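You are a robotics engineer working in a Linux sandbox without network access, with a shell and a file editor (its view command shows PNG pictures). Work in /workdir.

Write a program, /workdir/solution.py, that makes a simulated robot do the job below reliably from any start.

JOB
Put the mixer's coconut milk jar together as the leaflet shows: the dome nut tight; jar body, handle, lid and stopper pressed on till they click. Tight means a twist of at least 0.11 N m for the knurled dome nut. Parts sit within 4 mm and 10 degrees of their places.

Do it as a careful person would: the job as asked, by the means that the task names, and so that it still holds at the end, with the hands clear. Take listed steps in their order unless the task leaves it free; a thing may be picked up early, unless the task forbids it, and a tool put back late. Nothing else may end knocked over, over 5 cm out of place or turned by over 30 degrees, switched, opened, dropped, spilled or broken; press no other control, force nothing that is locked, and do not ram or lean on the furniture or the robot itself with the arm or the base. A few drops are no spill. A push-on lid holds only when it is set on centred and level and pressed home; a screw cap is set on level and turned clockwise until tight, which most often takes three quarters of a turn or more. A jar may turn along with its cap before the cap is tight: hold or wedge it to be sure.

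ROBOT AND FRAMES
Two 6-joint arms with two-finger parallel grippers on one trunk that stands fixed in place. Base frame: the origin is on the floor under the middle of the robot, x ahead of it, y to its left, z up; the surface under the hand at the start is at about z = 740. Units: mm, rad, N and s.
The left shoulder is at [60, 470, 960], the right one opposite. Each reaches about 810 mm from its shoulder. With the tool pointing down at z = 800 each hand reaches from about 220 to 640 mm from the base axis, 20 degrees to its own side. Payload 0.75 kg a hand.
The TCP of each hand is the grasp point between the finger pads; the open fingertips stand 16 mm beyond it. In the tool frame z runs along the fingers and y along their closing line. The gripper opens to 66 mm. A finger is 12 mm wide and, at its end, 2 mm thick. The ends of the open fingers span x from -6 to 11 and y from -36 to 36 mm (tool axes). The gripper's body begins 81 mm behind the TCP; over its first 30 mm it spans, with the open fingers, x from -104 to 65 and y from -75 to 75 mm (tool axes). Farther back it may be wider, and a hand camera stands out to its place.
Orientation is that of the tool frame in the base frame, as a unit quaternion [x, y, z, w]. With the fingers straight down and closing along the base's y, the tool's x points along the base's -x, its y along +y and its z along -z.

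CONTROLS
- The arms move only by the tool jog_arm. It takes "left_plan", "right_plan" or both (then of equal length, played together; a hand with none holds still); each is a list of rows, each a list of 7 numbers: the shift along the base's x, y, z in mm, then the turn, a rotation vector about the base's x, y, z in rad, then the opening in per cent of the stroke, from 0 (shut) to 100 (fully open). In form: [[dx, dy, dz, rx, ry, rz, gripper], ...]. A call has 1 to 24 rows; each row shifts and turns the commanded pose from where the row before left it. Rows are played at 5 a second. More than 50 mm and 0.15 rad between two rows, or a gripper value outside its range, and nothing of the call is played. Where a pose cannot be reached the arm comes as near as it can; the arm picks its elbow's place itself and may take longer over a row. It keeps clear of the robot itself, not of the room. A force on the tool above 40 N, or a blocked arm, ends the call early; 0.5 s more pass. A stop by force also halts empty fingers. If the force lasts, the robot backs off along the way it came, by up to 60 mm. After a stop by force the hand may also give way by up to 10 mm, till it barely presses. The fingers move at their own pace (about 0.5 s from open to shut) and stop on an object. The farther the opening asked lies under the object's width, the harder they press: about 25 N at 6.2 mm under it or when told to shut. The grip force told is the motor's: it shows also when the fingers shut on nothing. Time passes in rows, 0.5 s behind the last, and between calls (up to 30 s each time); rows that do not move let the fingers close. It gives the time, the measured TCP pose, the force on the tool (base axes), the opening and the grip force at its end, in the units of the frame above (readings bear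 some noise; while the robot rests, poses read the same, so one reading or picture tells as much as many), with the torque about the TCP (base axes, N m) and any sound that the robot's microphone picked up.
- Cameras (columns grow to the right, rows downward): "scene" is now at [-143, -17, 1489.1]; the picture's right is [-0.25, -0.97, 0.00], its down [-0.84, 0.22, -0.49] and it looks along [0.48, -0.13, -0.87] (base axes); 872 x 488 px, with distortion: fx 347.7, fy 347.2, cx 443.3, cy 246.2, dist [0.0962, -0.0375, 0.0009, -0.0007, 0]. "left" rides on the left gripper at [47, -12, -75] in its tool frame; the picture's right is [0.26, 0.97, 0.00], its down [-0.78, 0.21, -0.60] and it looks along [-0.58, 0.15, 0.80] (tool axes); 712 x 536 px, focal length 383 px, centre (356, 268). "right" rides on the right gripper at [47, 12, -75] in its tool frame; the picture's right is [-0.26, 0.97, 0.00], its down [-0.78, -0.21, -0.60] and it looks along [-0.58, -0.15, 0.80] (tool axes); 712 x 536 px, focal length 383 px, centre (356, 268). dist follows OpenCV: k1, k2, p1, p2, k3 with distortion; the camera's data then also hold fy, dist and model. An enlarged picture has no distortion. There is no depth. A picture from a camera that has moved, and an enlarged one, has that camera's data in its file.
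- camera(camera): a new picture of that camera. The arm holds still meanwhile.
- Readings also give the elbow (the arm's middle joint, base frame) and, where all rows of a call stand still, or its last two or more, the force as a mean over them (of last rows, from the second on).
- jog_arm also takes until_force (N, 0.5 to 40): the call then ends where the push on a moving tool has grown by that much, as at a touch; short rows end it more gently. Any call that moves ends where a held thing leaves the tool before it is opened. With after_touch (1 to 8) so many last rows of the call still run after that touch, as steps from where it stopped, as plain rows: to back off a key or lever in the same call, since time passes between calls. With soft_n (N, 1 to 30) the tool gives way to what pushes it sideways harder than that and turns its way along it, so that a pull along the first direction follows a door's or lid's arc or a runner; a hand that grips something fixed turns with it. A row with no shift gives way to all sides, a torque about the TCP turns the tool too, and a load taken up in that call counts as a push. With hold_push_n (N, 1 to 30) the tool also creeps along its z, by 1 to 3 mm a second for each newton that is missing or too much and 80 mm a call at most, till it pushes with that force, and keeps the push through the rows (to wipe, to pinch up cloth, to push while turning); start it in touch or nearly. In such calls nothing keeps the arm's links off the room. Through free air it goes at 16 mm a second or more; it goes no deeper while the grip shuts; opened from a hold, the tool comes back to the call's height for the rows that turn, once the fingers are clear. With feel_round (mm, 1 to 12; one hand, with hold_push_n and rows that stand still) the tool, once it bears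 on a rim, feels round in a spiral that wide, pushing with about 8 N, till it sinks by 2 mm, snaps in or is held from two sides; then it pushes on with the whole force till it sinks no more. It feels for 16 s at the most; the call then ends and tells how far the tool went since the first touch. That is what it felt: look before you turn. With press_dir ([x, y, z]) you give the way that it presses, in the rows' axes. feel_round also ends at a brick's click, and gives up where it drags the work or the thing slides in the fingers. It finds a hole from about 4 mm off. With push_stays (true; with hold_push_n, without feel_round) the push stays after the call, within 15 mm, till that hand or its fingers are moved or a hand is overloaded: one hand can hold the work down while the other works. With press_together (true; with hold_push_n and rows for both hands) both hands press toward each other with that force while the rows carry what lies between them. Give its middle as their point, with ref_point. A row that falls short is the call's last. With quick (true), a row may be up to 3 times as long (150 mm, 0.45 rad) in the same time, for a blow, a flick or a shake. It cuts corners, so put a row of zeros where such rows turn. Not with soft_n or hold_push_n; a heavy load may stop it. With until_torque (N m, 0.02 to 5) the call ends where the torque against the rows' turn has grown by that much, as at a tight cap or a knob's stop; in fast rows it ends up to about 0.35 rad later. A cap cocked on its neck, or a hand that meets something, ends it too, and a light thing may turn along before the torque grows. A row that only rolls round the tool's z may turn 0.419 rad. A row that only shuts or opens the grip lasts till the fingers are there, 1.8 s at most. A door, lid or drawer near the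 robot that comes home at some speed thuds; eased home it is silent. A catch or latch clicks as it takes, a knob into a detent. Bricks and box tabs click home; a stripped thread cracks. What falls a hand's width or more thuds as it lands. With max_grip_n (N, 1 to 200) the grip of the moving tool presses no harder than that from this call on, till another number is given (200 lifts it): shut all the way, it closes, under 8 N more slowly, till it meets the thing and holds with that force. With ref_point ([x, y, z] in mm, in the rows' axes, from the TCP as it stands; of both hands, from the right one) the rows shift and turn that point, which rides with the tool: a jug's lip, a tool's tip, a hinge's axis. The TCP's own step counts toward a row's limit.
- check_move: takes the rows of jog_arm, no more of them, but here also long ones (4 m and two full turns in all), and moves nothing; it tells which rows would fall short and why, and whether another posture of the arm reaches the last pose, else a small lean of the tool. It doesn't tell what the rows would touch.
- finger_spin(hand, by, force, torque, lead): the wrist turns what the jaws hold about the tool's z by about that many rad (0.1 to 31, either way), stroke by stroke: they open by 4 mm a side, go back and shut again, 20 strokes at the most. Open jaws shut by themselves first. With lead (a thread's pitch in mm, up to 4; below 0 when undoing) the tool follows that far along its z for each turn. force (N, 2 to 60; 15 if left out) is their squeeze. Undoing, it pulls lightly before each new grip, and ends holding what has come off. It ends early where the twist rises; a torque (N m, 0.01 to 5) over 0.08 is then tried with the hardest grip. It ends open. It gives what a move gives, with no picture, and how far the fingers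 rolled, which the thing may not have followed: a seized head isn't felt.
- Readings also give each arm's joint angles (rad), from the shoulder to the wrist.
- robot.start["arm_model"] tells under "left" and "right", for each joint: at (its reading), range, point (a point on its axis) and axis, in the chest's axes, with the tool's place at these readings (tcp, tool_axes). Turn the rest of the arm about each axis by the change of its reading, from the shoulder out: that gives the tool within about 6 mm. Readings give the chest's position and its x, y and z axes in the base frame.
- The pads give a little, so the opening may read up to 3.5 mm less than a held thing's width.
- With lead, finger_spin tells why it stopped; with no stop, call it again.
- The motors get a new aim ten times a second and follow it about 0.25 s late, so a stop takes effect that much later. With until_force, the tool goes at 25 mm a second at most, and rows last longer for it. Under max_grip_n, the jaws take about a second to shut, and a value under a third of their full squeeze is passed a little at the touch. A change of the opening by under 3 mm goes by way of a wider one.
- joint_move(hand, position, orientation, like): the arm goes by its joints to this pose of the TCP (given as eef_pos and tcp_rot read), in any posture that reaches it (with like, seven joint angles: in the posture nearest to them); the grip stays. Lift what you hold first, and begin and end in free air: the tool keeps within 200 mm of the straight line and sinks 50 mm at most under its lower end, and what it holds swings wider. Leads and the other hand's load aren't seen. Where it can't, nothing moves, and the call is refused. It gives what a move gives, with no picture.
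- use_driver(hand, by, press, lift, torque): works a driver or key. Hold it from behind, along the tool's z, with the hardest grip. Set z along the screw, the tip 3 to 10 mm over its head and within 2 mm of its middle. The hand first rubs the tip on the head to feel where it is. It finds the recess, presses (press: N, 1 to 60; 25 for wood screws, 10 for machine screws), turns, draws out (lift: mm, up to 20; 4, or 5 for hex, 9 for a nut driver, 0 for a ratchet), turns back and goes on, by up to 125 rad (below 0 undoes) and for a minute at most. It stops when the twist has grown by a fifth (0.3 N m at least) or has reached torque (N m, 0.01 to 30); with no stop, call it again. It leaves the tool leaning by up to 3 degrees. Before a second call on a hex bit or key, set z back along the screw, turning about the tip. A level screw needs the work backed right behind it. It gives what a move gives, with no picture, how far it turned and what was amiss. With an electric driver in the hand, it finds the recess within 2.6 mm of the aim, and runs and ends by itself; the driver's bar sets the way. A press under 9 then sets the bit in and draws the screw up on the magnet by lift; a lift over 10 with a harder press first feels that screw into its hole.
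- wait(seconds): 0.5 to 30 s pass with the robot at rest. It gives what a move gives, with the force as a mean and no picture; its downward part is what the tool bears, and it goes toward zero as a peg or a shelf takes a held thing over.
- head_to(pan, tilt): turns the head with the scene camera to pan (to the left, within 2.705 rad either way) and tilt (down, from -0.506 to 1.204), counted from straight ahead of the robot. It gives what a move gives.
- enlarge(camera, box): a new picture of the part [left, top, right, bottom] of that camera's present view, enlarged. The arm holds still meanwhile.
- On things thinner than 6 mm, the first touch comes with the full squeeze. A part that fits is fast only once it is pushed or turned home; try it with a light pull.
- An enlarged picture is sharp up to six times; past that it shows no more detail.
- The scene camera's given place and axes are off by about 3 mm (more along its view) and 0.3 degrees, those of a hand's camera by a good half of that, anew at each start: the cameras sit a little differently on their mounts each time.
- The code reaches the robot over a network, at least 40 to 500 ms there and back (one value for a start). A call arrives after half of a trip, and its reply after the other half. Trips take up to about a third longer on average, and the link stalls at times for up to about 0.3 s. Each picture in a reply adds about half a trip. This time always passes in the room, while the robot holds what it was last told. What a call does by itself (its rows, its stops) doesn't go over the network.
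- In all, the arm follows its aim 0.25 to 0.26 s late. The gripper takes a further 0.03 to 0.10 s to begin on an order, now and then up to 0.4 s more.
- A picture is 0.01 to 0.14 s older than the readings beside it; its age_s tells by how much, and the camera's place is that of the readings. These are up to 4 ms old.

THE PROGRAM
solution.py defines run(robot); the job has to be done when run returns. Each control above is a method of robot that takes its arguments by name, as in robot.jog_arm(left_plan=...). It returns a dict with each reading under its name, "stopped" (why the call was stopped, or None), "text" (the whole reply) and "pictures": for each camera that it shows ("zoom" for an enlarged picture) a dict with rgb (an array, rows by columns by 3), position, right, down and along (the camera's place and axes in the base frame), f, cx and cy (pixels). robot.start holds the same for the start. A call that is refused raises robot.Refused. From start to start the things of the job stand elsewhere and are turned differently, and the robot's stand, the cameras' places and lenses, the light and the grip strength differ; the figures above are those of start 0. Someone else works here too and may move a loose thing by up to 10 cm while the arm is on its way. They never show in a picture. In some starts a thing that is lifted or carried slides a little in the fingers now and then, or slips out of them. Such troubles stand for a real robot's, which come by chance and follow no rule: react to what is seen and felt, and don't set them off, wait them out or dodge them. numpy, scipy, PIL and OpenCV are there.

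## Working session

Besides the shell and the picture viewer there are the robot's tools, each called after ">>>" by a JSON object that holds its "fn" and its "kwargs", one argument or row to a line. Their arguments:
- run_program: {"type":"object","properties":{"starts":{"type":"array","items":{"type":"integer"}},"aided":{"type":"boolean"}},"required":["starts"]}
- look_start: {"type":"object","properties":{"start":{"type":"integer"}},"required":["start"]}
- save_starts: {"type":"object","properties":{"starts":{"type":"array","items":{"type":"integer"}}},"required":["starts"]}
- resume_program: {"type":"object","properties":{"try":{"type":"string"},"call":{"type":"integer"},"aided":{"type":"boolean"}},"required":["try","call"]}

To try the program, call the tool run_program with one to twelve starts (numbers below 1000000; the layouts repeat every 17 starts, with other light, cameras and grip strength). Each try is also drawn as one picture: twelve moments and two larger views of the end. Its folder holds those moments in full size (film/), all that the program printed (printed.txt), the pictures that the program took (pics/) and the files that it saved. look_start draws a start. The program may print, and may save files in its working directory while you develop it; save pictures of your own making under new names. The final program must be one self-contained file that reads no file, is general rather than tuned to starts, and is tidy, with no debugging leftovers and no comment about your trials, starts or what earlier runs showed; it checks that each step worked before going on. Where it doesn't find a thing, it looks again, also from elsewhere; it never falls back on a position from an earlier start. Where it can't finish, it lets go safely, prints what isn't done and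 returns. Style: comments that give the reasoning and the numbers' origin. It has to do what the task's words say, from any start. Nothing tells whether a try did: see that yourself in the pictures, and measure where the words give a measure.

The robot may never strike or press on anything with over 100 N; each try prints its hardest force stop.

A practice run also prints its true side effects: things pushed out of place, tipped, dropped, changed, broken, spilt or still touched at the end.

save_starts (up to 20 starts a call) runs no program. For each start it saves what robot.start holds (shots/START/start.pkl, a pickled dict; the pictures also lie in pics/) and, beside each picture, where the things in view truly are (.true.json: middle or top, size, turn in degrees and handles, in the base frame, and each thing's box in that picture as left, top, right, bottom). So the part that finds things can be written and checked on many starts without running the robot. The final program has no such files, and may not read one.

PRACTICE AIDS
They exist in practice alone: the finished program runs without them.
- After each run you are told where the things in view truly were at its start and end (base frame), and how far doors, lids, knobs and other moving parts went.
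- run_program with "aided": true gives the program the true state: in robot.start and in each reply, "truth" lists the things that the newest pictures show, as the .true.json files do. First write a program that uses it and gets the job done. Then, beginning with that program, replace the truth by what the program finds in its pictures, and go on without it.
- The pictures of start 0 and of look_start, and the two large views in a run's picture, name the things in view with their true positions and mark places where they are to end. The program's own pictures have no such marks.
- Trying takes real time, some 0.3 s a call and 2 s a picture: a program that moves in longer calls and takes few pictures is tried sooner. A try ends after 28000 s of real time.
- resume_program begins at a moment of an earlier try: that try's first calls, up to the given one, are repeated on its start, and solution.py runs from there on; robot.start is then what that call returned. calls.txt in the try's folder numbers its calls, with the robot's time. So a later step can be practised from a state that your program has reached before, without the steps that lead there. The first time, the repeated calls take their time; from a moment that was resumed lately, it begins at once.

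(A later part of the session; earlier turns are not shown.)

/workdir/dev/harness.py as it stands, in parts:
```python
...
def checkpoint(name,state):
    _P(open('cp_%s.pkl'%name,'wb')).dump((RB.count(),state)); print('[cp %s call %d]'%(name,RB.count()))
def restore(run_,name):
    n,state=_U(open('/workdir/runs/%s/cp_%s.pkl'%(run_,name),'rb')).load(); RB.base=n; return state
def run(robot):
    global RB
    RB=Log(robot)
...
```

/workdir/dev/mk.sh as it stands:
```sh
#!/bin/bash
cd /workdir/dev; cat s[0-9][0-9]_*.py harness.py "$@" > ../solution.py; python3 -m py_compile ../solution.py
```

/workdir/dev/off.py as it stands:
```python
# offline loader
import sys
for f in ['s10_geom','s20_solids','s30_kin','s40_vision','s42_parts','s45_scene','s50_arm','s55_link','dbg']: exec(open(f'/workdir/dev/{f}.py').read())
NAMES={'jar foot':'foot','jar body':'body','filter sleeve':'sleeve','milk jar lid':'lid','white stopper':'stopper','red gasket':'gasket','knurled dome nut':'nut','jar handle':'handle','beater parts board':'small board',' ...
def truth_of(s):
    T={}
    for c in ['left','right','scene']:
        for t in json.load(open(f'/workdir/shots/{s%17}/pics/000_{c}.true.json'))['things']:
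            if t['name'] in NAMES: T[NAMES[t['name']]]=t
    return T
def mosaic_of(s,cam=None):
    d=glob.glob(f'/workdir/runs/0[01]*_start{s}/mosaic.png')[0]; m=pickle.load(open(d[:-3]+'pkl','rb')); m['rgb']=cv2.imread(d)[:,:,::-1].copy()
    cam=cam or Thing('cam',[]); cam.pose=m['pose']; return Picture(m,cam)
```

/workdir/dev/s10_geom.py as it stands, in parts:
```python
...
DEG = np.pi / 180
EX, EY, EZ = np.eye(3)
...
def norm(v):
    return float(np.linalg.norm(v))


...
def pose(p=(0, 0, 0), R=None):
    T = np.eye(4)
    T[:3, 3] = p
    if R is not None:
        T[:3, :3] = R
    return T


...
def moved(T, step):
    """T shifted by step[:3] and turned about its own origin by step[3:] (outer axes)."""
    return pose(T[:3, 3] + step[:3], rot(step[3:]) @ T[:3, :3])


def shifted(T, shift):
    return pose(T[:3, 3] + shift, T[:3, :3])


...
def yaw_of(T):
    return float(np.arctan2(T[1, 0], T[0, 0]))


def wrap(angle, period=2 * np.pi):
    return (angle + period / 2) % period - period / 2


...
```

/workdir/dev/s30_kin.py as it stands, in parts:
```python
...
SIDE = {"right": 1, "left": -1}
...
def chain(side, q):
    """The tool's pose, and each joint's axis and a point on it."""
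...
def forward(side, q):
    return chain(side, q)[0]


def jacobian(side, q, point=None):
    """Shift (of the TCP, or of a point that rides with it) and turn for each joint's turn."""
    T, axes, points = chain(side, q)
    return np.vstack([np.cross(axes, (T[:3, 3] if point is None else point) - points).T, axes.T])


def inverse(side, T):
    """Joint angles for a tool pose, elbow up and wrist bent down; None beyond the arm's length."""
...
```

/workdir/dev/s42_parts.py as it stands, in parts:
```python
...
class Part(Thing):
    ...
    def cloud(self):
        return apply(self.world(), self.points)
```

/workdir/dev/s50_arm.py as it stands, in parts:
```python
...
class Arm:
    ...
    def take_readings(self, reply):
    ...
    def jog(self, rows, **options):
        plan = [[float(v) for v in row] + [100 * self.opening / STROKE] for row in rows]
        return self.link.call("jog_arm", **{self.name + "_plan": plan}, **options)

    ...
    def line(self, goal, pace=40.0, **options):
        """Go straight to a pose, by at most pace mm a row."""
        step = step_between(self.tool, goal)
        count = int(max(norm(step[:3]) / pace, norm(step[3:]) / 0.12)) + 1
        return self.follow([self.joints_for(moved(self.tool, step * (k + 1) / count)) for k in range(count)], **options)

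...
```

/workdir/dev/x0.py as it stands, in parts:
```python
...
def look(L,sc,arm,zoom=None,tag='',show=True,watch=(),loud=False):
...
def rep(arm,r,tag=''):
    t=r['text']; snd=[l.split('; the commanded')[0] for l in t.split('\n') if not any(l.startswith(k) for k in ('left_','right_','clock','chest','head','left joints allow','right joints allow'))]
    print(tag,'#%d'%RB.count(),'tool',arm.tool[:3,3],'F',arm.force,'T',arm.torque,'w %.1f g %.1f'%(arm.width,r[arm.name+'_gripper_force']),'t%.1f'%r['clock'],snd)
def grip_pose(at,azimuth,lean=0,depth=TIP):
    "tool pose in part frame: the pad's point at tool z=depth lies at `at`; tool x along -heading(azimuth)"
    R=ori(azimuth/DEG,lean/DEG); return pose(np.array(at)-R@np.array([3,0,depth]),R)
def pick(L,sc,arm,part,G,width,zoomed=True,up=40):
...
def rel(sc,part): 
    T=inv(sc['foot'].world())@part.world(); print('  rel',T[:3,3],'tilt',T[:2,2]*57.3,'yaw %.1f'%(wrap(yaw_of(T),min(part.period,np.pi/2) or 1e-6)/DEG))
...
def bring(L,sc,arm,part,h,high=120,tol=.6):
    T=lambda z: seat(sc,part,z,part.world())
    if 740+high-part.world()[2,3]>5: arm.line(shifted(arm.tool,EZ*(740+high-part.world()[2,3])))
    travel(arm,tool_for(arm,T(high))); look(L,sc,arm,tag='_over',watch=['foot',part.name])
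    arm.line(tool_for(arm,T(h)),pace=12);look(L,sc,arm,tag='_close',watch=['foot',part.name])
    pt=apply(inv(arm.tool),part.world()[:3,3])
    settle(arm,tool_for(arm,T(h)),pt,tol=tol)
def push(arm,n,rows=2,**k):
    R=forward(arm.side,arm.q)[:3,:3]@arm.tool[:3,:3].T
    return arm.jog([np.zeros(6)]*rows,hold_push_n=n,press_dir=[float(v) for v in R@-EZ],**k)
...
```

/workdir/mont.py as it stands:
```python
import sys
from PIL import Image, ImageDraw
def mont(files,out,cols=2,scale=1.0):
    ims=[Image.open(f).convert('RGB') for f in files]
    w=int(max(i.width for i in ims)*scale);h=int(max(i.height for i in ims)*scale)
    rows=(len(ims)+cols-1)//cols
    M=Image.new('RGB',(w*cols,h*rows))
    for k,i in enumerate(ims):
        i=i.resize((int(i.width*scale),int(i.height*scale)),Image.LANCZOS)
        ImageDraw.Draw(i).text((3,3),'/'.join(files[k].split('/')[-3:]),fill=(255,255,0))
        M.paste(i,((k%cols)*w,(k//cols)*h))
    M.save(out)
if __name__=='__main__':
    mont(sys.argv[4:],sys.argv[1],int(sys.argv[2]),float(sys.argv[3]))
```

```bash
cd /workdir/runs/014_start17; cut -c1-250 printed.txt; ls look*
```

```text
  settle 3 [-0.62 -0.6   0.48] [0.66 0.1  0.11]
  at [-0.81 -0.07 -0.96 -0.1  -0.14 -0.04]
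  settle 3 [ 0.21 -0.61  0.02] [-0.35 -0.25 -0.04]
shut #89 tool [ 389.29 -239.32  776.08] F [-0.5  0.   1.4] T [-0.06  0.05 -0.04] w 18.1 g 29.0 t132.4 []
lift #90 tool [ 390.79 -238.25  815.21] F [ 0.1 -1.7 -3.5] T [ 0.02 -0.04  0.08] w 18.1 g 29.0 t133.9 []
look 4 _held dtool [ 0.13 -0.09  0.43 -0.09  0.03  0.05] spacer 0.54/331 [ 0.4  -0.14  0.7  -1.46  0.27  0.28]
  in hand [-0.25 -0.28  0.52  0.43 -1.45  0.39]
  settle 1 [-0.06  0.43  0.08] [-0.15 -0.17  0.04]
push #99 tool [452.15 -61.64 839.25] F [1.6 1.7 2.8] T [-0.08  0.05 -0.06] w 18.0 g 29.0 t143.7 []
  rel [-0.09 -1.05 81.43] tilt [-0.27 -0.1 ] yaw 0.0
look 7 _pushed dtool [-0.05  0.02 -0.08 -0.   -0.11  0.01] foot 0.67/213 [-0.11  0.19  0.   -0.    0.   -1.01] spacer 0.57/253 [ 0.22  0.14 -0.08 -1.43  1.25  0.91]
  rel [-0.01 -1.07 81.48] tilt [-2.4   0.01] yaw -0.0
feel #102 tool [453.73 -60.14 806.  ] F [-7.8 -8.   9. ] T [-0.08  0.    0.02] w 18.0 g 28.7 t165.0 ['the right tool went since the first touch: [1.4, 2.4, -0.3]']
  rel [ 1.75 -2.41 48.32] tilt [-2.25  0.28] yaw 0.0
look 8 _felt dtool [-0.07 -0.05 -0.09  0.1   0.08  0.01] foot 0.65/325 [ 0.81 -0.03  0.   -0.   -0.    1.66] spacer 0.78/147 [-0.19 -0.18 -0.77  1.79 -1.7  -1.11]
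  rel [ 0.99 -1.24 48.74] tilt [0.37 0.22] yaw 0.0
open #105 tool [454.26 -58.8  802.34] F [-0.2 -1.3  4.6] T [-0.13 -0.05  0.03] w 34.9 g 0.4 t167.7 []
look 9 _after dtool [ 0.06 -0.5   0.39 -0.01 -0.15 -0.1 ] foot 0.76/296 [ 0.34  0.65 -0.   -0.    0.    0.29] spacer 0.82/180 [ 0.27  0.21 -0.96 -0.09  0.2  -0.  ]
  rel [ 0.27  0.21 50.04] tilt [0.2  0.09] yaw 0.0
  settle 1 [ 0.25 -0.45  2.64] [-0.07  0.34 -0.13]
  at [ 2.16 -0.18 -1.77 -0.   -0.47  0.51]
  settle 3 [-0.33  0.33 -0.49] [ 0.26 -0.43  0.25]
shut #121 tool [ 413.43 -367.63  776.78] F [-5.7 -0.2  1.9] T [ 0.   -0.08 -0.04] w 17.9 g 29.0 t185.6 []
lift #122 tool [ 414.81 -366.75  814.13] F [-1.2  0.5 -4.3] T [-0.02 -0.04 -0.02] w 17.9 g 28.8 t187.1 []
look 13 _held dtool [-0.34 -0.1   0.63  0.07 -0.19  0.02] two-armed beater 0.66/216 [-0.75  0.19  0.29  0.23  1.53  1.17]
  in hand [-0.52 -0.12  0.72 -1.51 -0.48 -0.24]
  settle 3 [-0.62  0.49 -1.63] [-0.72 -0.52 -0.02]
push #134 tool [450.81 -61.82 844.23] F [ 7.7  8.1 -1.2] T [-0.02  0.13 -0.06] w 17.9 g 28.8 t200.8 []
  rel [ 0.23 -0.87 86.13] tilt [-0.8  -0.41] yaw 0.1
look 16 _pushed dtool [-0.1  -0.04 -0.21  0.01 -0.11 -0.01] foot 0.66/284 [-0.38  0.32  0.    0.    0.    0.09] two-armed beater 0.84/220 [-0.04 -0.07  0.4   0.07 -0.39 -0.37]
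  rel [ 0.12 -1.34 85.56] tilt [-0.63  0.2 ] yaw 0.1
feel #137 tool [451.49 -60.65 814.85] F [4.1 1.4 6.3] T [ 0.07 -0.11 -0.06] w 17.9 g 29.1 t222.5 ['the right tool went since the first touch: [-0.2, -0.1, -5.2]']
  rel [ 2.03 -2.23 56.36] tilt [-2.37  1.39] yaw 0.1
look 17 _felt dtool [-0.39  0.15 -0.47  0.13  0.    0.  ] foot 0.67/298 [ 1.62 -0.58  0.01 -0.    0.   -1.16] two-armed beater 0.74/159 [-0.4  -0.26 -0.27 -0.18  0.22 -0.96]
  rel [ 1.89 -0.35 55.92] tilt [-2.6   1.73] yaw 2.1
open #140 tool [445.58 -61.15 810.07] F [1.8 1.6 2.4] T [-0.05  0.06 -0.04] w 34.5 g 0.0 t225.4 []
look 18 _after dtool [ 0.4  -0.06 -0.78 -0.03  0.06 -0.03] foot 0.71/339 [-0.81  0.6   0.01  0.   -0.    1.4 ] two-armed beater 0.77/136 [-0.32  0.33 -0.59  0.1   0.76  0.27]
  rel [-0.32  0.33 58.41] tilt [ 0.76 -0.1 ] yaw 0.3
[cp two call 143]
  settle 1 [ 0.33 -0.01  3.22] [-0.33  0.48 -0.02]
  at [ 0.21 -2.89 -1.7   0.18  0.04  0.27]
  settle 3 [-0.46 -0.02  1.28] [-0.18  0.09  0.41]
shut #156 tool [ 276.91 -243.1   769.32] F [-1.   0.3  1.2] T [-0.01  0.06 -0.03] w 22.3 g 29.0 t242.9 []
lift #157 tool [ 278.63 -241.93  808.05] F [-1.1  0.  -3.8] T [ 0.05 -0.02  0.01] w 22.3 g 28.8 t244.2 []
look 22 _held dtool [-0.03 -0.    0.65  0.11 -0.08 -0.02] nut 0.39/179 [-0.65 -0.21 -0.05  0.33  0.02 -0.02]
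  in hand [ 0.05  0.01 -1.3  -0.25  0.4  -0.21]
  settle 3 [-0.25  0.66  7.88] [-0.08  0.16  0.48]
[cp nutover call 168]
push #169 tool [452.05 -60.8  834.84] F [4.1 4.  1.7] T [-0.02  0.11  0.08] w 22.3 g 29.1 t257.2 []
  rel [ 0.65 -1.14 77.23] tilt [-0.48  0.39] yaw -0.0
look 25 _pushed dtool [ 0.04 -0.04 -0.09  0.02 -0.01  0.01] foot 0.69/195 [-0.01 -0.07 -0.   -0.    0.    0.09] nut 0.69/186 [-0.13  0.14 -0.17 -0.35  0.05 -0.16]
  rel [ 0.69 -1.32 77.35] tilt [-0.85  0.49] yaw -0.0
[cp nuton call 171]
[ 0.8   0.9   0.89 -0.03  1.35 -0.78]
look01_far.png
look02_near.png
look03_at.png
look04_held.png
look05_over.png
look06_close.png
look07_pushed.png
look08_felt.png
look09_after.png
look10_far.png
look11_near.png
look12_at.png
look13_held.png
look14_over.png
look15_close.png
look16_pushed.png
look17_felt.png
look18_after.png
look19_far.png
look20_near.png
look21_at.png
look22_held.png
look23_over.png
look24_close.png
look25_pushed.png
```

```bash
cd /workdir/dev; cat > e9.py <<'E'
def main(rb):
    L,sc=restore('014_start17','nuton'); arm=L.arms[0]; foot=sc['foot']; part=sc['nut']
    rep(arm,push(arm,5,feel_round=3),'feel'); rel(sc,part); look(L,sc,arm,part.cloud(),tag='_felt',watch=['foot',part.name]); rel(sc,part)
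    checkpoint('nutin',(L,sc))
    def turn(a,n=6,**k):
        z=forward(arm.side,arm.q)[:3,2]; rows=int(abs(a)/0.2)+1; q=arm.q[5]
        r=arm.jog([np.r_[0,0,0,z*a/rows]]*rows,hold_push_n=n,**k); rep(arm,r,'turn %.2f'%(arm.q[5]-q)); rel(sc,part)
        look(L,sc,arm,tag='_t',watch=['foot',part.name]); print('  foot yaw %.1f'%(yaw_of(foot.pose)/DEG)); rel(sc,part); return r
    for k in range(3):
        r=turn(1.2,until_torque=0.2)
        if r['stopped']: break
    checkpoint('turned',(L,sc)); print(r['text'])
E
./mk.sh x0.py e9.py
```

```text
(no output)
```

>>> {"fn": "resume_program", "kwargs": {
  "try": "014_start17",
  "call": 171
}}

```text
start 17: the program ran to its end; ended at 269 s after 9 calls; force stops 0; side effects: mj beater high is still touched; picture: runs/015_start17/film.png
truly, at the start (base frame, mm): jar foot middle [456.0, -72.0, 779.0], turned -103.0 degrees; black seal bush middle [328.0, -251.0, 763.0], turned -86.0 degrees; four-armed beater middle [337.0, -380.0, 763.0], turned -86.0 degrees; brass spacer middle [393.0, -246.0, 763.0], turned -86.0 degrees; two-armed beater middle [417.0, -375.0, 763.0], turned -86.0 degrees; red gasket middle [503.0, -368.0, 756.0], turned -108.0 degrees; filter sleeve middle [534.0, 298.0, 801.0], turned 103.0 degrees; knurled dome nut middle [282.0, -247.0, 762.0], turned -24.0 degrees; jar body middle [520.0, 152.0, 804.0], turned -97.0 degrees; jar handle middle [355.0, -30.0, 755.0], turned -164.0 degrees; milk jar lid middle [392.0, 292.0, 767.0], turned -97.0 degrees; white stopper middle [473.0, -250.0, 768.0], turned -171.0 degrees; beater parts board middle [433.0, -319.0, 753.0], turned -86.0 degrees; jar parts board middle [458.0, 216.0, 788.0], turned -97.0 degrees
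truly, at the end (base frame, mm): jar foot middle [458.0, -45.0, 779.0], turned -100.0 degrees; black seal bush middle [458.0, -45.0, 778.0], turned -83.0 degrees; four-armed beater middle [458.0, -45.0, 787.0], turned -98.0 degrees; brass spacer middle [458.0, -45.0, 795.0], turned -81.0 degrees; two-armed beater middle [458.0, -45.0, 803.0], turned -104.0 degrees; red gasket middle [502.0, -367.0, 756.0], turned -107.0 degrees; filter sleeve middle [534.0, 298.0, 801.0], turned 103.0 degrees; knurled dome nut middle [295.0, -248.0, 762.0], turned -26.0 degrees; jar body middle [520.0, 152.0, 804.0], turned -97.0 degrees; jar handle middle [355.0, -29.0, 755.0], turned -161.0 degrees; milk jar lid middle [392.0, 292.0, 767.0], turned -97.0 degrees; white stopper middle [472.0, -250.0, 768.0], turned -171.0 degrees; beater parts board middle [432.0, -318.0, 753.0], turned -85.0 degrees; jar parts board middle [458.0, 216.0, 788.0], turned -97.0 degrees; jar leaflet middle [782.0, -4.0, 873.0], turned -101.0 degrees
feel #172 tool [462.42 -60.98 821.66] F [-5.4 -5.2  8.1] T [-0.02 -0.01  0.  ] w 0.0 g 22.1 t258.8 ['the right tool went since the first touch: [1.6, 2.0, -0.4]']
  rel [  2.6  -11.59  64.23] tilt [-1.45  0.72] yaw 0.0
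look 1 _felt dtool [-0.24 -0.47  0.31 -0.02  0.07 -0.03] foot 0.66/195 [ 2.24  3.24 -0.01  0.   -0.    0.37] nut 0.17/40 [-0.05  0.09 -0.03  0.09  0.28  0.21]
  rel [-1.51 -9.85 64.62] tilt [-1.35  0.31] yaw 0.0
[cp nutin call 174]
turn 1.21 #175 tool [465.25 -63.2  818.35] F [-5.1 -7.9  4.5] T [0.11 0.01 0.01] w 0.0 g 22.5 t262.6 []
  rel [ -1.44 -10.14  61.  ] tilt [-1.19  0.9 ] yaw -0.0
  foot yaw 79.2
  rel [-1.75 -8.97 61.75] tilt [-0.94  0.84] yaw -0.0
turn 1.21 #177 tool [463.8  -63.42 811.23] F [-1.2 -4.7  3.8] T [-0.04  0.14  0.01] w 0.0 g 22.2 t265.4 []
  rel [ 1.91 -8.25 53.91] tilt [-0.65  1.81] yaw 0.0
  foot yaw 80.4
  rel [ 1.55 -7.9  53.83] tilt [-0.6   1.97] yaw 0.0
turn 1.21 #179 tool [463.2  -62.65 801.48] F [-1.6 -3.   2.2] T [-0.02  0.08  0.08] w 0.0 g 23.1 t268.4 []
  rel [  2.95 -10.87  44.21] tilt [0.68 2.79] yaw -0.0
  foot yaw 79.1
  rel [  1.81 -10.88  44.16] tilt [0.42 2.7 ] yaw -0.0
[cp turned call 180]
clock: 268.4
left_eef_pos: [247.0, 460.4, 1065.0]
left_tcp_rot: [-0.002, 1.0, -0.01, -0.003]
left_contact_force: [-1.1, 0.1, -1.3]
left_wrist_torque: [0.03, 0.02, 0.01]
left_grip_width: 65.9
left_gripper_force: 0.0
left_joint angles: [0.03, -0.567, 0.0, 2.072, 0.021, 1.642, 0.035]
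left_elbow: [-51.3, 471.8, 1244.3]
right_eef_pos: [469.5, -70.9, 800.4]
right_tcp_rot: [0.844, 0.536, 0.007, 0.035]
right_contact_force: [-1.6, -3.0, 2.2]
right_wrist_torque: [-0.02, 0.08, 0.08]
right_grip_width: 0.0
right_gripper_force: 23.1
right_joint angles: [0.798, 0.977, 0.0, 0.857, -0.073, 1.307, 2.824]
right_elbow: [257.4, -269.9, 1075.1]
right joints allow a turn about the tool's z of: [0.175, -5.76]
chest position: [0.0, 0.1, 960.1]
chest axes: [[1.0, 0.0, 0.0], [0.0, 1.0, 0.0], [0.0, 0.0, 1.0]]
head pan, tilt: [-0.129, 0.848]
```

View /workdir/runs/015_start17/film.png

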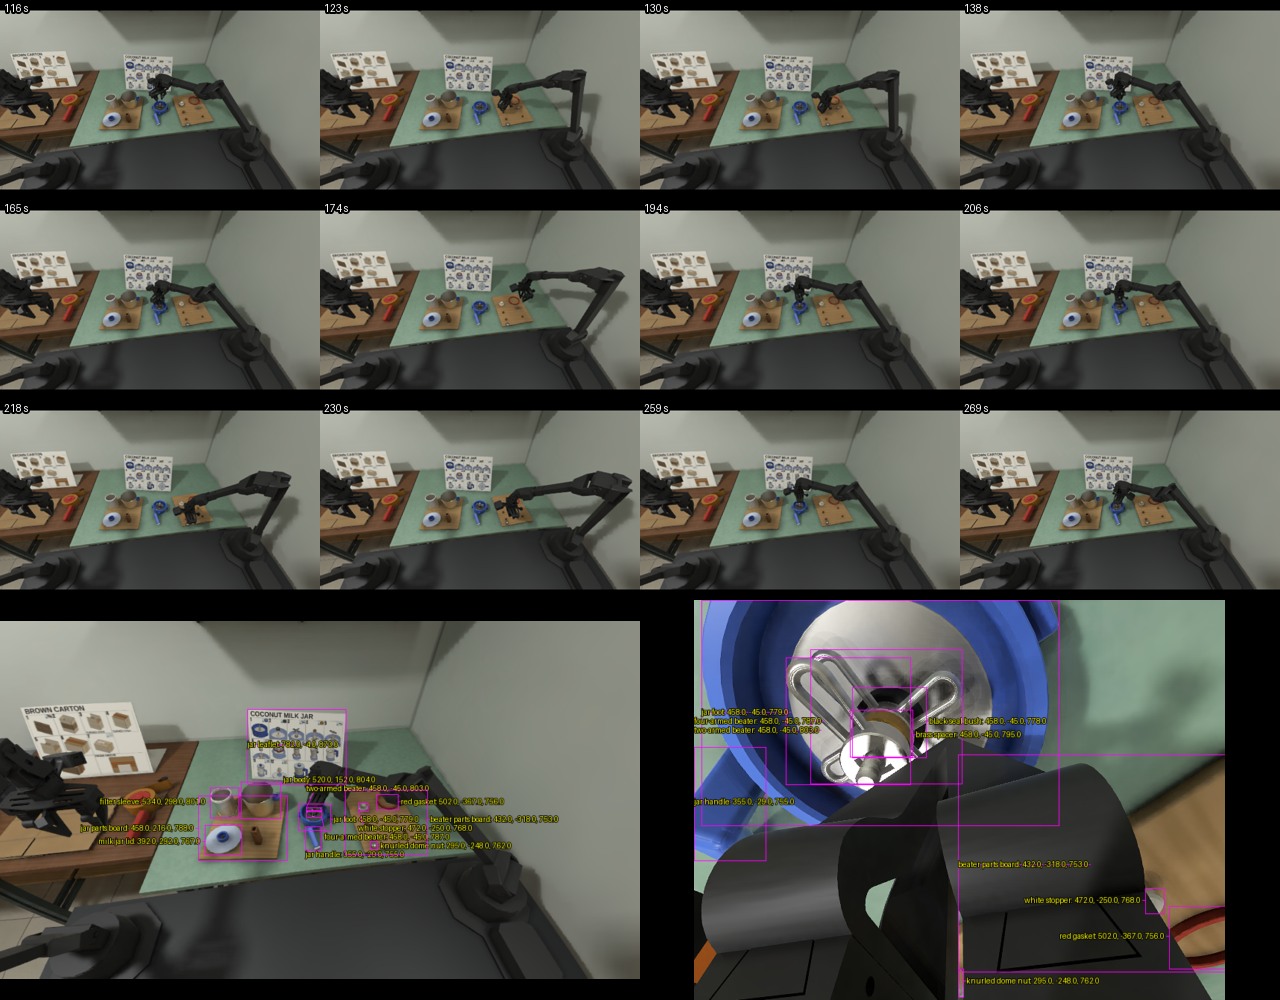

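```bash
cd /workdir/runs; sed -n '150,175p' 014_start17/calls.txt | cut -c1-150; echo; sed -n '150,175p' 015_start17/calls.txt | cut -c1-150;  cd 014_start17; python3 ../../mont.py /workdir/pics/m2.png 2 1 look20_near.png look21_at.png pics/$(ls pics | grep zoom | tail -2 | head -1 | sed 's/json/png/') look24_close.png; ls pics | tail
```

```text
150 237.1 s jog_arm
151 237.4 s camera
152 238.7 s jog_arm
153 239.7 s jog_arm
154 240.7 s jog_arm
155 241.7 s jog_arm
156 242.9 s jog_arm
157 244.2 s jog_arm
158 244.5 s camera
159 245.0 s enlarge
160 246.7 s jog_arm
161 249.1 s jog_arm
162 249.4 s camera
163 251.1 s jog_arm
164 251.4 s camera
165 253.0 s jog_arm
166 254.0 s jog_arm
167 254.9 s jog_arm
168 256.0 s jog_arm
169 257.2 s jog_arm
170 257.5 s camera
171 257.9 s enlarge

150 220.4 s jog_arm
151 220.7 s camera
152 222.0 s jog_arm
153 223.0 s jog_arm
154 224.0 s jog_arm
155 225.0 s jog_arm
156 226.2 s jog_arm
157 227.6 s jog_arm
158 227.8 s camera
159 228.3 s enlarge
160 230.0 s jog_arm
161 232.4 s jog_arm
162 232.5 s camera
163 234.3 s jog_arm
164 234.6 s camera
165 236.2 s jog_arm
166 237.1 s jog_arm
167 238.1 s jog_arm
168 239.1 s jog_arm
169 240.4 s jog_arm
170 240.6 s camera
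171 241.1 s enlarge
172 258.8 s jog_arm
173 259.1 s camera
174 259.6 s enlarge
175 262.6 s jog_arm
185_zoom.json
185_zoom.png
189_right.json
189_right.png
191_right.json
191_right.png
197_right.json
197_right.png
198_zoom.json
198_zoom.png
```

```bash
cd /workdir/dev; python3 - <<'E'
s=open('harness.py').read()
s=s.replace("RB.base=n; return state","RB.base=n\n    for a in state[0].arms: a.take_readings(RB.start)\n    return state")
open('harness.py','w').write(s)
s=open('x0.py').read()
s+='''
def turn(L,sc,arm,part,a,n=6,step=.2,**k):
    z=forward(arm.side,arm.q)[:3,2]; rows=int(abs(a)/step)+1; q=arm.q[5]
    r=arm.jog([np.r_[0,0,0,z*a/rows]]*rows,hold_push_n=n,**k); rep(arm,r,'turn %.2f'%(arm.q[5]-q)); rel(sc,part)
    look(L,sc,arm,tag='_t',watch=['foot',part.name]); print('  foot yaw %.1f'%(yaw_of(sc['foot'].pose)/DEG)); rel(sc,part); return r
'''
open('x0.py','w').write(s)
E
cat > e9.py <<'E'
def main(rb):
    L,sc=restore('014_start17','two'); arm=L.arms[0]; foot=sc['foot']; part=sc['nut']
    arm.line(shifted(arm.tool,EZ*40)); look(L,sc,arm,loud=True,watch=['foot'])
    pick(L,sc,arm,part,grip_pose([0,0,2],150*DEG-yaw_of(part.pose)),24.4); bring(L,sc,arm,part,90)
    rep(arm,push(arm,5,rows=20),'push'); rel(sc,part); look(L,sc,arm,part.cloud(),tag='_pushed',watch=['foot',part.name]); rel(sc,part)
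    rep(arm,push(arm,5,feel_round=3),'feel'); rel(sc,part); look(L,sc,arm,part.cloud(),tag='_felt',watch=['foot',part.name]); rel(sc,part)
    print(arm.q)
    for k in range(4):
        r=turn(L,sc,arm,part,1.1,until_torque=0.2)
        if r['stopped']: break
    look(L,sc,arm,part.cloud(),tag='_end',watch=['foot',part.name]); print(arm.q)
E
./mk.sh x0.py e9.py
```

```text
(no output)
```

>>> {"fn": "resume_program", "kwargs": {
  "try": "014_start17",
  "call": 143
}}

```text
start 17: the program ran to its end; ended at 273 s after 36 calls; force stops 0; side effects: mj nut is still touched; picture: runs/016_start17/film.png
truly, at the start (base frame, mm): jar foot middle [456.0, -72.0, 779.0], turned -103.0 degrees; black seal bush middle [328.0, -251.0, 763.0], turned -86.0 degrees; four-armed beater middle [337.0, -380.0, 763.0], turned -86.0 degrees; brass spacer middle [393.0, -246.0, 763.0], turned -86.0 degrees; two-armed beater middle [417.0, -375.0, 763.0], turned -86.0 degrees; red gasket middle [503.0, -368.0, 756.0], turned -108.0 degrees; filter sleeve middle [534.0, 298.0, 801.0], turned 103.0 degrees; knurled dome nut middle [282.0, -247.0, 762.0], turned -24.0 degrees; jar body middle [520.0, 152.0, 804.0], turned -97.0 degrees; jar handle middle [355.0, -30.0, 755.0], turned -164.0 degrees; milk jar lid middle [392.0, 292.0, 767.0], turned -97.0 degrees; white stopper middle [473.0, -250.0, 768.0], turned -171.0 degrees; beater parts board middle [433.0, -319.0, 753.0], turned -86.0 degrees; jar parts board middle [458.0, 216.0, 788.0], turned -97.0 degrees
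truly, at the end (base frame, mm): jar foot middle [460.0, -63.0, 779.0], turned -102.0 degrees; black seal bush middle [460.0, -63.0, 778.0], turned -86.0 degrees; four-armed beater middle [461.0, -63.0, 787.0], turned -101.0 degrees; brass spacer middle [461.0, -63.0, 795.0], turned -84.0 degrees; two-armed beater middle [461.0, -63.0, 803.0], turned -103.0 degrees; red gasket middle [502.0, -367.0, 756.0], turned -107.0 degrees; filter sleeve middle [534.0, 298.0, 801.0], turned 103.0 degrees; knurled dome nut middle [461.0, -60.0, 824.0], turned 102.0 degrees; jar body middle [520.0, 152.0, 804.0], turned -97.0 degrees; jar handle middle [355.0, -30.0, 755.0], turned -164.0 degrees; milk jar lid middle [392.0, 292.0, 767.0], turned -97.0 degrees; white stopper middle [472.0, -250.0, 768.0], turned -171.0 degrees; beater parts board middle [432.0, -318.0, 753.0], turned -85.0 degrees; jar parts board middle [458.0, 216.0, 788.0], turned -97.0 degrees; jar leaflet middle [782.0, -4.0, 873.0], turned -101.0 degrees
 -0.02]
  settle 0 [ 0.22 -0.57  0.45] [ 0.11  0.08 -0.04]
shut #154 tool [ 273.84 -244.78  770.13] F [-0.1  1.4  1.2] T [ 0.07 -0.04 -0.08] w 23.6 g 29.3 t223.7 []
lift #155 tool [ 276.08 -242.54  809.94] F [ 1.6  0.8 -3.2] T [-0.04  0.04  0.02] w 23.6 g 28.7 t225.1 []
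look 5 _held dtool [-0.    0.26  0.2   0.04 -0.01  0.05] nut 0.44/207 [ 0.43 -0.39 -0.9   0.18 -0.66 -0.4 ]
  in hand [ 0.76 -0.44 -1.07  1.06  0.32  0.09]
  settle 1 [ 0.23  0.08 -0.53] [ 0.08 -0.17  0.01]
push #164 tool [452.62 -59.86 835.03] F [1.7 2.  6.2] T [-0.05  0.12 -0.04] w 23.6 g 29.1 t239.2 []
  rel [ 1.24 -3.49 77.52] tilt [-1.17  1.1 ] yaw 0.0
look 8 _pushed dtool [-0.09  0.04 -0.16  0.05 -0.01  0.02] foot 0.68/197 [ 0.21 -0.18  0.   -0.    0.    0.12] nut 0.56/202 [ 0.34 -0.06 -0.1  -0.14  0.96  0.71]
  rel [ 1.06 -3.06 77.4 ] tilt [-0.3   0.33] yaw -0.0
feel #167 tool [453.01 -56.6  829.37] F [7.7 6.8 2.9] T [-0.06  0.05  0.01] w 22.2 g 28.9 t258.5 ['the right tool went since the first touch: [0.3, 2.9, -5.5]', 'stopped in row 2 (right hand): it sank and bears again, or is held from two sides']
  rel [ 4.25 -2.87 71.9 ] tilt [-0.13  0.36] yaw 0.0
look 9 _felt dtool [-0.26 -0.41 -0.14 -0.02 -0.04 -0.02] foot 0.65/190 [ 1.35  2.64  0.    0.    0.   -1.37] nut 0.53/176 [ 0.1   0.04 -0.44  0.02  0.13  0.11]
  rel [ 0.77 -2.05 72.14] tilt [0.02 0.32] yaw -0.0
[ 0.8   0.93  0.85 -0.04  1.37 -1.83]
turn 1.10 #170 tool [455.15 -56.01 829.19] F [ -8.9 -10.5   8.5] T [ 0.02 -0.01  0.06] w 22.2 g 29.2 t262.3 []
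  rel [-0.71 -1.26 72.14] tilt [0.52 1.34] yaw -0.0
  foot yaw 76.9
  rel [-1.02 -1.11 72.01] tilt [0.67 1.43] yaw -0.0
turn 1.11 #172 tool [456.67 -57.06 829.07] F [-8.8 -8.7  6.9] T [0.04 0.01 0.07] w 22.2 g 29.0 t265.5 []
  rel [-0.16  1.16 72.1 ] tilt [0.97 1.85] yaw -0.0
  foot yaw 80.2
  rel [-0.74  0.64 72.33] tilt [1.12 1.73] yaw 0.0
turn 1.10 #174 tool [456.53 -58.42 829.34] F [-5.8 -6.   5.9] T [0.04 0.07 0.05] w 22.2 g 28.7 t268.3 []
  rel [ 2.66  0.41 72.37] tilt [1.6  2.26] yaw -0.0
  foot yaw 82.5
  rel [ 0.88  0.78 72.15] tilt [1.97 2.13] yaw -0.0
turn 1.11 #176 tool [455.84 -58.08 829.14] F [ -9.9 -11.3   6.3] T [0.1  0.03 0.08] w 22.2 g 29.1 t271.0 []
  rel [ 3.01 -2.76 72.17] tilt [2.92 2.63] yaw 0.0
  foot yaw 84.0
  rel [ 1.75 -1.31 72.22] tilt [2.96 2.43] yaw 0.0
look 14 _end dtool [-0.03  0.01 -0.08  0.01  0.02  0.02] foot 0.70/203 [ 0.21 -0.16  0.    0.   -0.   -1.06] nut 0.46/168 [-0.09 -0.05  0.1   0.22 -0.12 -0.1 ]
[ 0.82  0.97  0.78 -0.1   1.42  2.59]
```

```bash
cd /workdir/runs/016_start17; head -22 printed.txt | cut -c1-250; ls look*
```

```text
look 1  dtool [-0.21 -0.47  0.74  0.12 -0.06 -0.1 ] foot 0.77/161 [ 2.01  1.97 -0.   -0.    0.    0.01]
  settle 1 [0.65 0.73 1.49] [-0.47 -0.06  0.09]
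  at [ 1.86 -5.06 -1.88 -0.55  0.27 -0.02]
  settle 0 [ 0.22 -0.57  0.45] [ 0.11  0.08 -0.04]
shut #154 tool [ 273.84 -244.78  770.13] F [-0.1  1.4  1.2] T [ 0.07 -0.04 -0.08] w 23.6 g 29.3 t223.7 []
lift #155 tool [ 276.08 -242.54  809.94] F [ 1.6  0.8 -3.2] T [-0.04  0.04  0.02] w 23.6 g 28.7 t225.1 []
look 5 _held dtool [-0.    0.26  0.2   0.04 -0.01  0.05] nut 0.44/207 [ 0.43 -0.39 -0.9   0.18 -0.66 -0.4 ]
  in hand [ 0.76 -0.44 -1.07  1.06  0.32  0.09]
  settle 1 [ 0.23  0.08 -0.53] [ 0.08 -0.17  0.01]
push #164 tool [452.62 -59.86 835.03] F [1.7 2.  6.2] T [-0.05  0.12 -0.04] w 23.6 g 29.1 t239.2 []
  rel [ 1.24 -3.49 77.52] tilt [-1.17  1.1 ] yaw 0.0
look 8 _pushed dtool [-0.09  0.04 -0.16  0.05 -0.01  0.02] foot 0.68/197 [ 0.21 -0.18  0.   -0.    0.    0.12] nut 0.56/202 [ 0.34 -0.06 -0.1  -0.14  0.96  0.71]
  rel [ 1.06 -3.06 77.4 ] tilt [-0.3   0.33] yaw -0.0
feel #167 tool [453.01 -56.6  829.37] F [7.7 6.8 2.9] T [-0.06  0.05  0.01] w 22.2 g 28.9 t258.5 ['the right tool went since the first touch: [0.3, 2.9, -5.5]', 'stopped in row 2 (right hand): it sank and bears again, or is held from two sides']
  rel [ 4.25 -2.87 71.9 ] tilt [-0.13  0.36] yaw 0.0
look 9 _felt dtool [-0.26 -0.41 -0.14 -0.02 -0.04 -0.02] foot 0.65/190 [ 1.35  2.64  0.    0.    0.   -1.37] nut 0.53/176 [ 0.1   0.04 -0.44  0.02  0.13  0.11]
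  rel [ 0.77 -2.05 72.14] tilt [0.02 0.32] yaw -0.0
[ 0.8   0.93  0.85 -0.04  1.37 -1.83]
turn 1.10 #170 tool [455.15 -56.01 829.19] F [ -8.9 -10.5   8.5] T [ 0.02 -0.01  0.06] w 22.2 g 29.2 t262.3 []
  rel [-0.71 -1.26 72.14] tilt [0.52 1.34] yaw -0.0
  foot yaw 76.9
  rel [-1.02 -1.11 72.01] tilt [0.67 1.43] yaw -0.0
look01.png
look02_far.png
look03_near.png
look04_at.png
look05_held.png
look06_over.png
look07_close.png
look08_pushed.png
look09_felt.png
look10_t.png
look11_t.png
look12_t.png
look13_t.png
look14_end.png
```

```bash
cd /workdir/runs/016_start17; python3 ../../mont.py /workdir/pics/m2.png 1 1 look08_pushed.png look14_end.png
```

```text
(no output)
```

View /workdir/pics/m2.png

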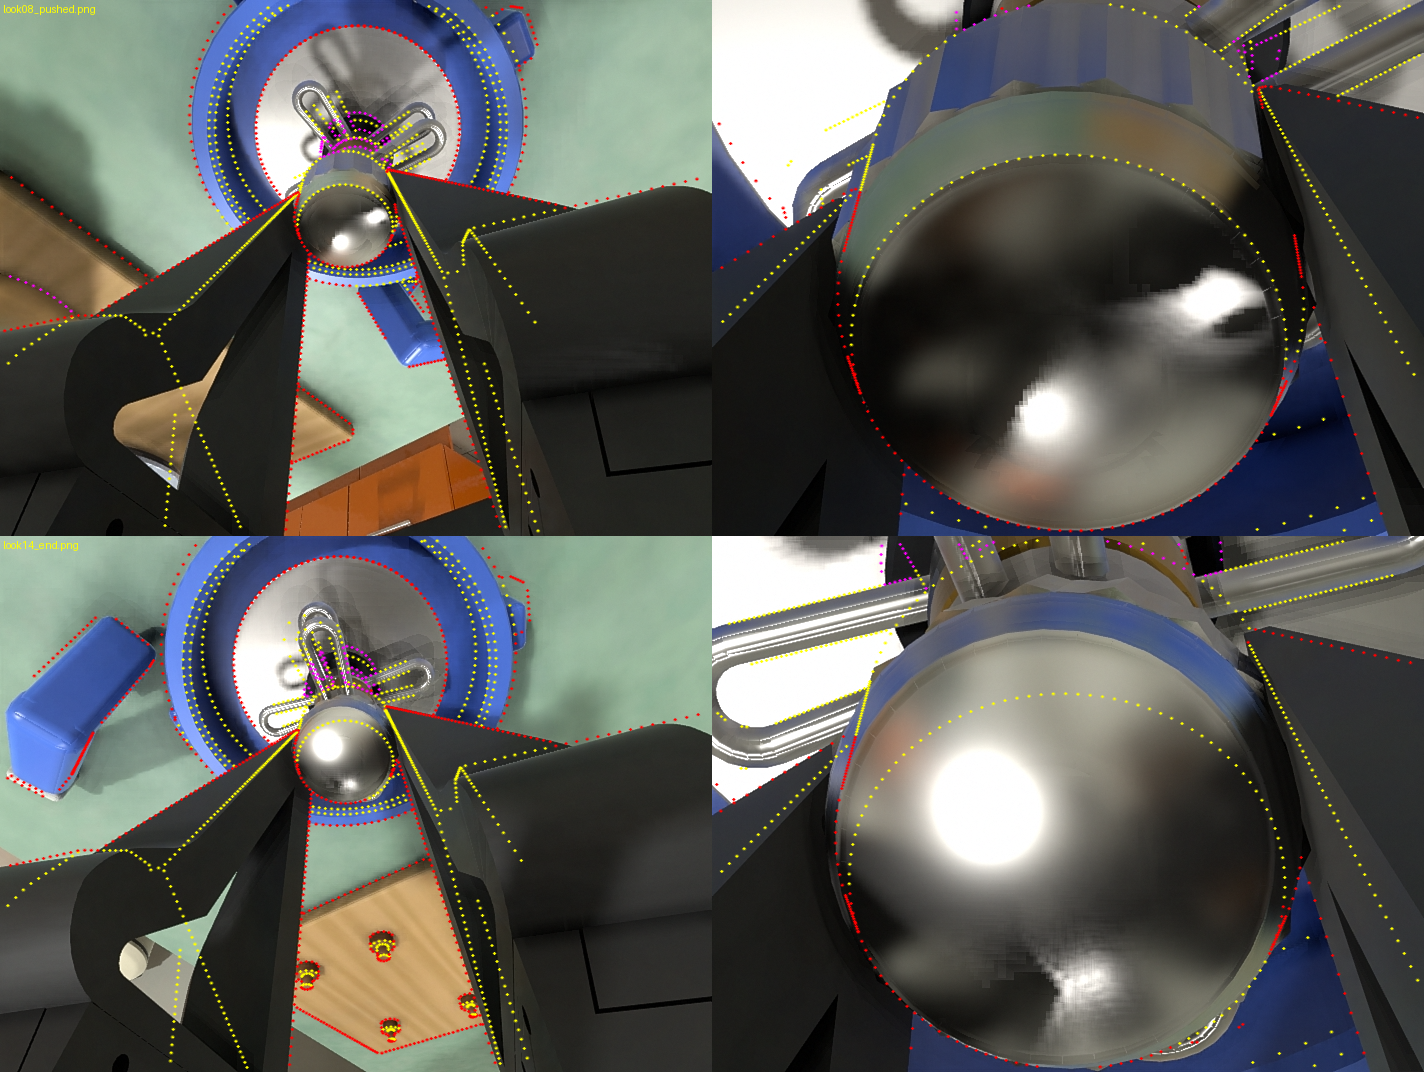

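```bash
cd /workdir/dev; ls ../runs; cat > k6.py <<'E'
exec(open('/workdir/dev/off.py').read())
def cmds(run,h):
    L=pickle.load(open(f'/workdir/runs/{run}/log.pkl','rb')); out=[]; side=SIDE[h]; r0=L[0][2]
    C=pose(np.array(r0[h+'_eef_pos'])+[0,0,8],np.diag([-1.,1,-1]))
    for i,(n,k,r) in enumerate(L):
        if n!='jog_arm' or h+'_plan' not in k: continue
        if r['stopped'] or 'reach' in r['text'] or 'hold_push_n' in k: break
        for row in k[h+'_plan']: C=moved(C,np.array(row[:6]))
        q=np.array(r[h+'_joint angles'])[[0,1,3,4,5,6]]; qc=inverse(side,C)
        if qc is None: break
        J=jacobian(side,q); W=np.r_[np.array(r[h+'_contact_force'])/1000,r[h+'_wrist_torque']]
        out.append((q,wrap(qc-q),-J.T@W))
    return [np.array(c) for c in zip(*out)]
if __name__=='__main__':
  for run in sorted(glob.glob('../runs/0*/log.pkl')):
    run=run.split('/')[2]
    if run[:3] in('013','014','015','016'): continue
    c=cmds(run,'right')
    if len(c)==0 or len(c[0])<10: continue
    q,d,t=c; print(run,len(q))
    for j in range(6):
        A=np.c_[d[:,j],np.ones(len(d))]; x=np.linalg.lstsq(A,t[:,j],rcond=None)[0]
        print('  j%d K %.1f c %.2f res %.3f (%.1f mrad) sd d %.1f mean d %.1f'%(j+1,*x,np.std(A@x-t[:,j]),1000*np.std(A@x-t[:,j])/abs(x[0]),1000*d[:,j].std(),1000*d[:,j].mean()))
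E
python3 k6.py
```

```text
002_start1
003_start0
004_start0
005_start0
006_start0
007_start0
007_start17
008_start0
009_start23
010_start17
010_start18
010_start19
010_start20
010_start21
010_start22
010_start24
010_start25
010_start26
010_start27
010_start28
010_start29
011_start30
011_start31
011_start32
011_start33
012_start17
013_start17
014_start17
015_start17
016_start17
005_start0 88
  j1 K 37.2 c -0.05 res 0.231 (6.2 mrad) sd d 4.3 mean d 0.0
  j2 K -7.3 c -0.36 res 0.677 (92.8 mrad) sd d 8.6 mean d -20.9
  j3 K 246.0 c 0.89 res 0.818 (3.3 mrad) sd d 6.8 mean d -3.8
  j4 K -21.2 c -0.10 res 0.132 (6.2 mrad) sd d 1.7 mean d -2.7
  j5 K -112.1 c -0.47 res 1.144 (10.2 mrad) sd d 2.7 mean d -4.7
  j6 K 10.5 c -0.08 res 0.030 (2.8 mrad) sd d 4.3 mean d 6.0
007_start0 47
  j1 K 20.6 c -0.02 res 0.341 (16.5 mrad) sd d 4.9 mean d -0.8
  j2 K -16.7 c -0.48 res 0.671 (40.1 mrad) sd d 11.0 mean d -20.6
  j3 K 179.1 c 0.27 res 1.185 (6.6 mrad) sd d 10.2 mean d -1.8
  j4 K -2.8 c -0.03 res 0.135 (49.0 mrad) sd d 4.6 mean d -2.2
  j5 K -99.5 c -0.19 res 1.274 (12.8 mrad) sd d 5.4 mean d -1.9
  j6 K 7.1 c -0.03 res 0.043 (6.1 mrad) sd d 6.7 mean d 4.0
007_start17 47
  j1 K 25.8 c 0.01 res 0.312 (12.1 mrad) sd d 5.3 mean d -2.4
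  j2 K -14.7 c -0.55 res 0.551 (37.4 mrad) sd d 11.2 mean d -21.7
  j3 K 165.6 c -0.05 res 1.327 (8.0 mrad) sd d 10.3 mean d -1.5
  j4 K -0.1 c -0.04 res 0.129 (1038.1 mrad) sd d 3.5 mean d 0.3
  j5 K -54.2 c -0.26 res 1.395 (25.7 mrad) sd d 5.1 mean d -2.0
  j6 K 6.5 c -0.02 res 0.047 (7.1 mrad) sd d 6.8 mean d 2.5
012_start17 10
  j1 K 10.1 c -0.04 res 0.084 (8.3 mrad) sd d 7.6 mean d -3.2
  j2 K 11.9 c 0.30 res 0.889 (74.4 mrad) sd d 14.0 mean d -17.3
  j3 K 145.7 c 0.13 res 0.981 (6.7 mrad) sd d 10.4 mean d 0.1
  j4 K -0.3 c -0.02 res 0.129 (465.8 mrad) sd d 4.0 mean d -1.4
  j5 K -37.1 c -0.08 res 1.302 (35.1 mrad) sd d 6.8 mean d -3.5
  j6 K 4.8 c 0.01 res 0.052 (10.9 mrad) sd d 8.9 mean d 2.1
```

```bash
cd /workdir/dev; cat > k7.py <<'E'
exec(open('/workdir/dev/off.py').read())
def cmds(run,h):
    L=pickle.load(open(f'/workdir/runs/{run}/log.pkl','rb')); out=[]; side=SIDE[h]; r0=L[0][2]
    C=pose(np.array(r0[h+'_eef_pos'])+[0,0,8],np.diag([-1.,1,-1]))
    for i,(n,k,r) in enumerate(L):
        if n!='jog_arm' or h+'_plan' not in k: continue
        if r['stopped'] or 'reach' in r['text'] or 'hold_push_n' in k: break
        for row in k[h+'_plan']: C=moved(C,np.array(row[:6]))
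        q=np.array(r[h+'_joint angles'])[[0,1,3,4,5,6]]; qc=inverse(side,C)
        if qc is None: break
        J=jacobian(side,q); J[:3]/=1000
        out.append((q,wrap(qc-q),J,np.array(r[h+'_contact_force']),np.array(r[h+'_wrist_torque'])))
    return [np.array(c) for c in zip(*out)]
for run in ['005_start0','007_start0','007_start17']:
    q,d,J,F,T=cmds(run,'right'); n=len(q); print(run,n)
    ch=[chain(1,x) for x in q]
    g2=np.array([norm((c[2][4]-c[2][1])[:2]) for c in ch])/1000; g3=np.array([norm((c[2][4]-c[2][2])[:2]) for c in ch])/1000
    # A: first three joints alone
    for name,t in (('force via Jv',-np.einsum('nij,ni->nj',J[:,:3],F)),('torque via Jw',-np.einsum('nij,ni->nj',J[:,3:],T))):
        print(' ',name,end=': ')
        for j in range(6):
            A=np.c_[d[:,j],np.ones(n),g2,g3]; x=np.linalg.lstsq(A,t[:,j],rcond=None)[0]; print('j%d K %.0f res %.3f/%.3f'%(j+1,x[0],np.std(A@x-t[:,j]),np.std(t[:,j])),end=' | ')
        print()
    Jv=J[:,:3]; y=-np.einsum('nij,nkj,nk->ni',Jv,Jv,F).ravel()
    A=np.concatenate([Jv[:,:,:5]*d[:,None,:5],Jv[:,:,:5],Jv[:,:,1:2]*g2[:,None,None],Jv[:,:,2:3]*g3[:,None,None]],2).reshape(3*n,-1)
    x=np.linalg.lstsq(A,y,rcond=None)[0]; print('  LS',x,np.std(A@x-y),np.std(y))
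E
python3 k7.py
```

```text
005_start0 88
  force via Jv: j1 K 47 res 0.229/0.306 | j2 K -29 res 0.696/0.730 | j3 K 244 res 0.804/1.915 | j4 K -27 res 0.120/0.128 | j5 K -111 res 1.034/1.216 | j6 K 0 res 0.000/0.000 | 
  torque via Jw: j1 K -10 res 0.033/0.054 | j2 K 3 res 0.065/0.069 | j3 K -7 res 0.050/0.069 | j4 K 2 res 0.032/0.035 | j5 K 13 res 0.058/0.068 | j6 K 10 res 0.030/0.054 | 
  LS [ 57.22   3.65 423.71 117.02 405.03 -24.06  11.71  22.92  60.02 -12.64 -39.16 -35.26] 0.2673205239242617 0.6905206100229049
007_start0 47
  force via Jv: j1 K 25 res 0.350/0.371 | j2 K -19 res 0.690/0.722 | j3 K 181 res 1.208/2.209 | j4 K -8 res 0.129/0.136 | j5 K -104 res 1.299/1.416 | j6 K 0 res 0.000/0.000 | 
  torque via Jw: j1 K -4 res 0.060/0.063 | j2 K 2 res 0.056/0.062 | j3 K -2 res 0.056/0.062 | j4 K 4 res 0.043/0.047 | j5 K 5 res 0.056/0.063 | j6 K 7 res 0.043/0.064 | 
  LS [ 40.44  -1.87 264.78  50.87 125.62   1.32  -0.55   2.02  -3.01   0.67   1.6   -6.52] 0.43758766617503914 0.7560105799788145
007_start17 47
  force via Jv: j1 K 29 res 0.327/0.359 | j2 K -20 res 0.552/0.603 | j3 K 198 res 0.994/2.192 | j4 K -2 res 0.120/0.126 | j5 K -108 res 1.344/1.451 | j6 K 0 res 0.000/0.000 | 
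  torque via Jw: j1 K -2 res 0.064/0.065 | j2 K 2 res 0.055/0.062 | j3 K -2 res 0.054/0.062 | j4 K 3 res 0.048/0.050 | j5 K 6 res 0.055/0.063 | j6 K 7 res 0.046/0.064 | 
  LS [ 28.67 -13.38 279.08  -6.06 264.98   0.68   1.4   -1.01  -1.68  -4.07 -10.03  16.06] 0.36605602816989846 0.7334709695027111
```

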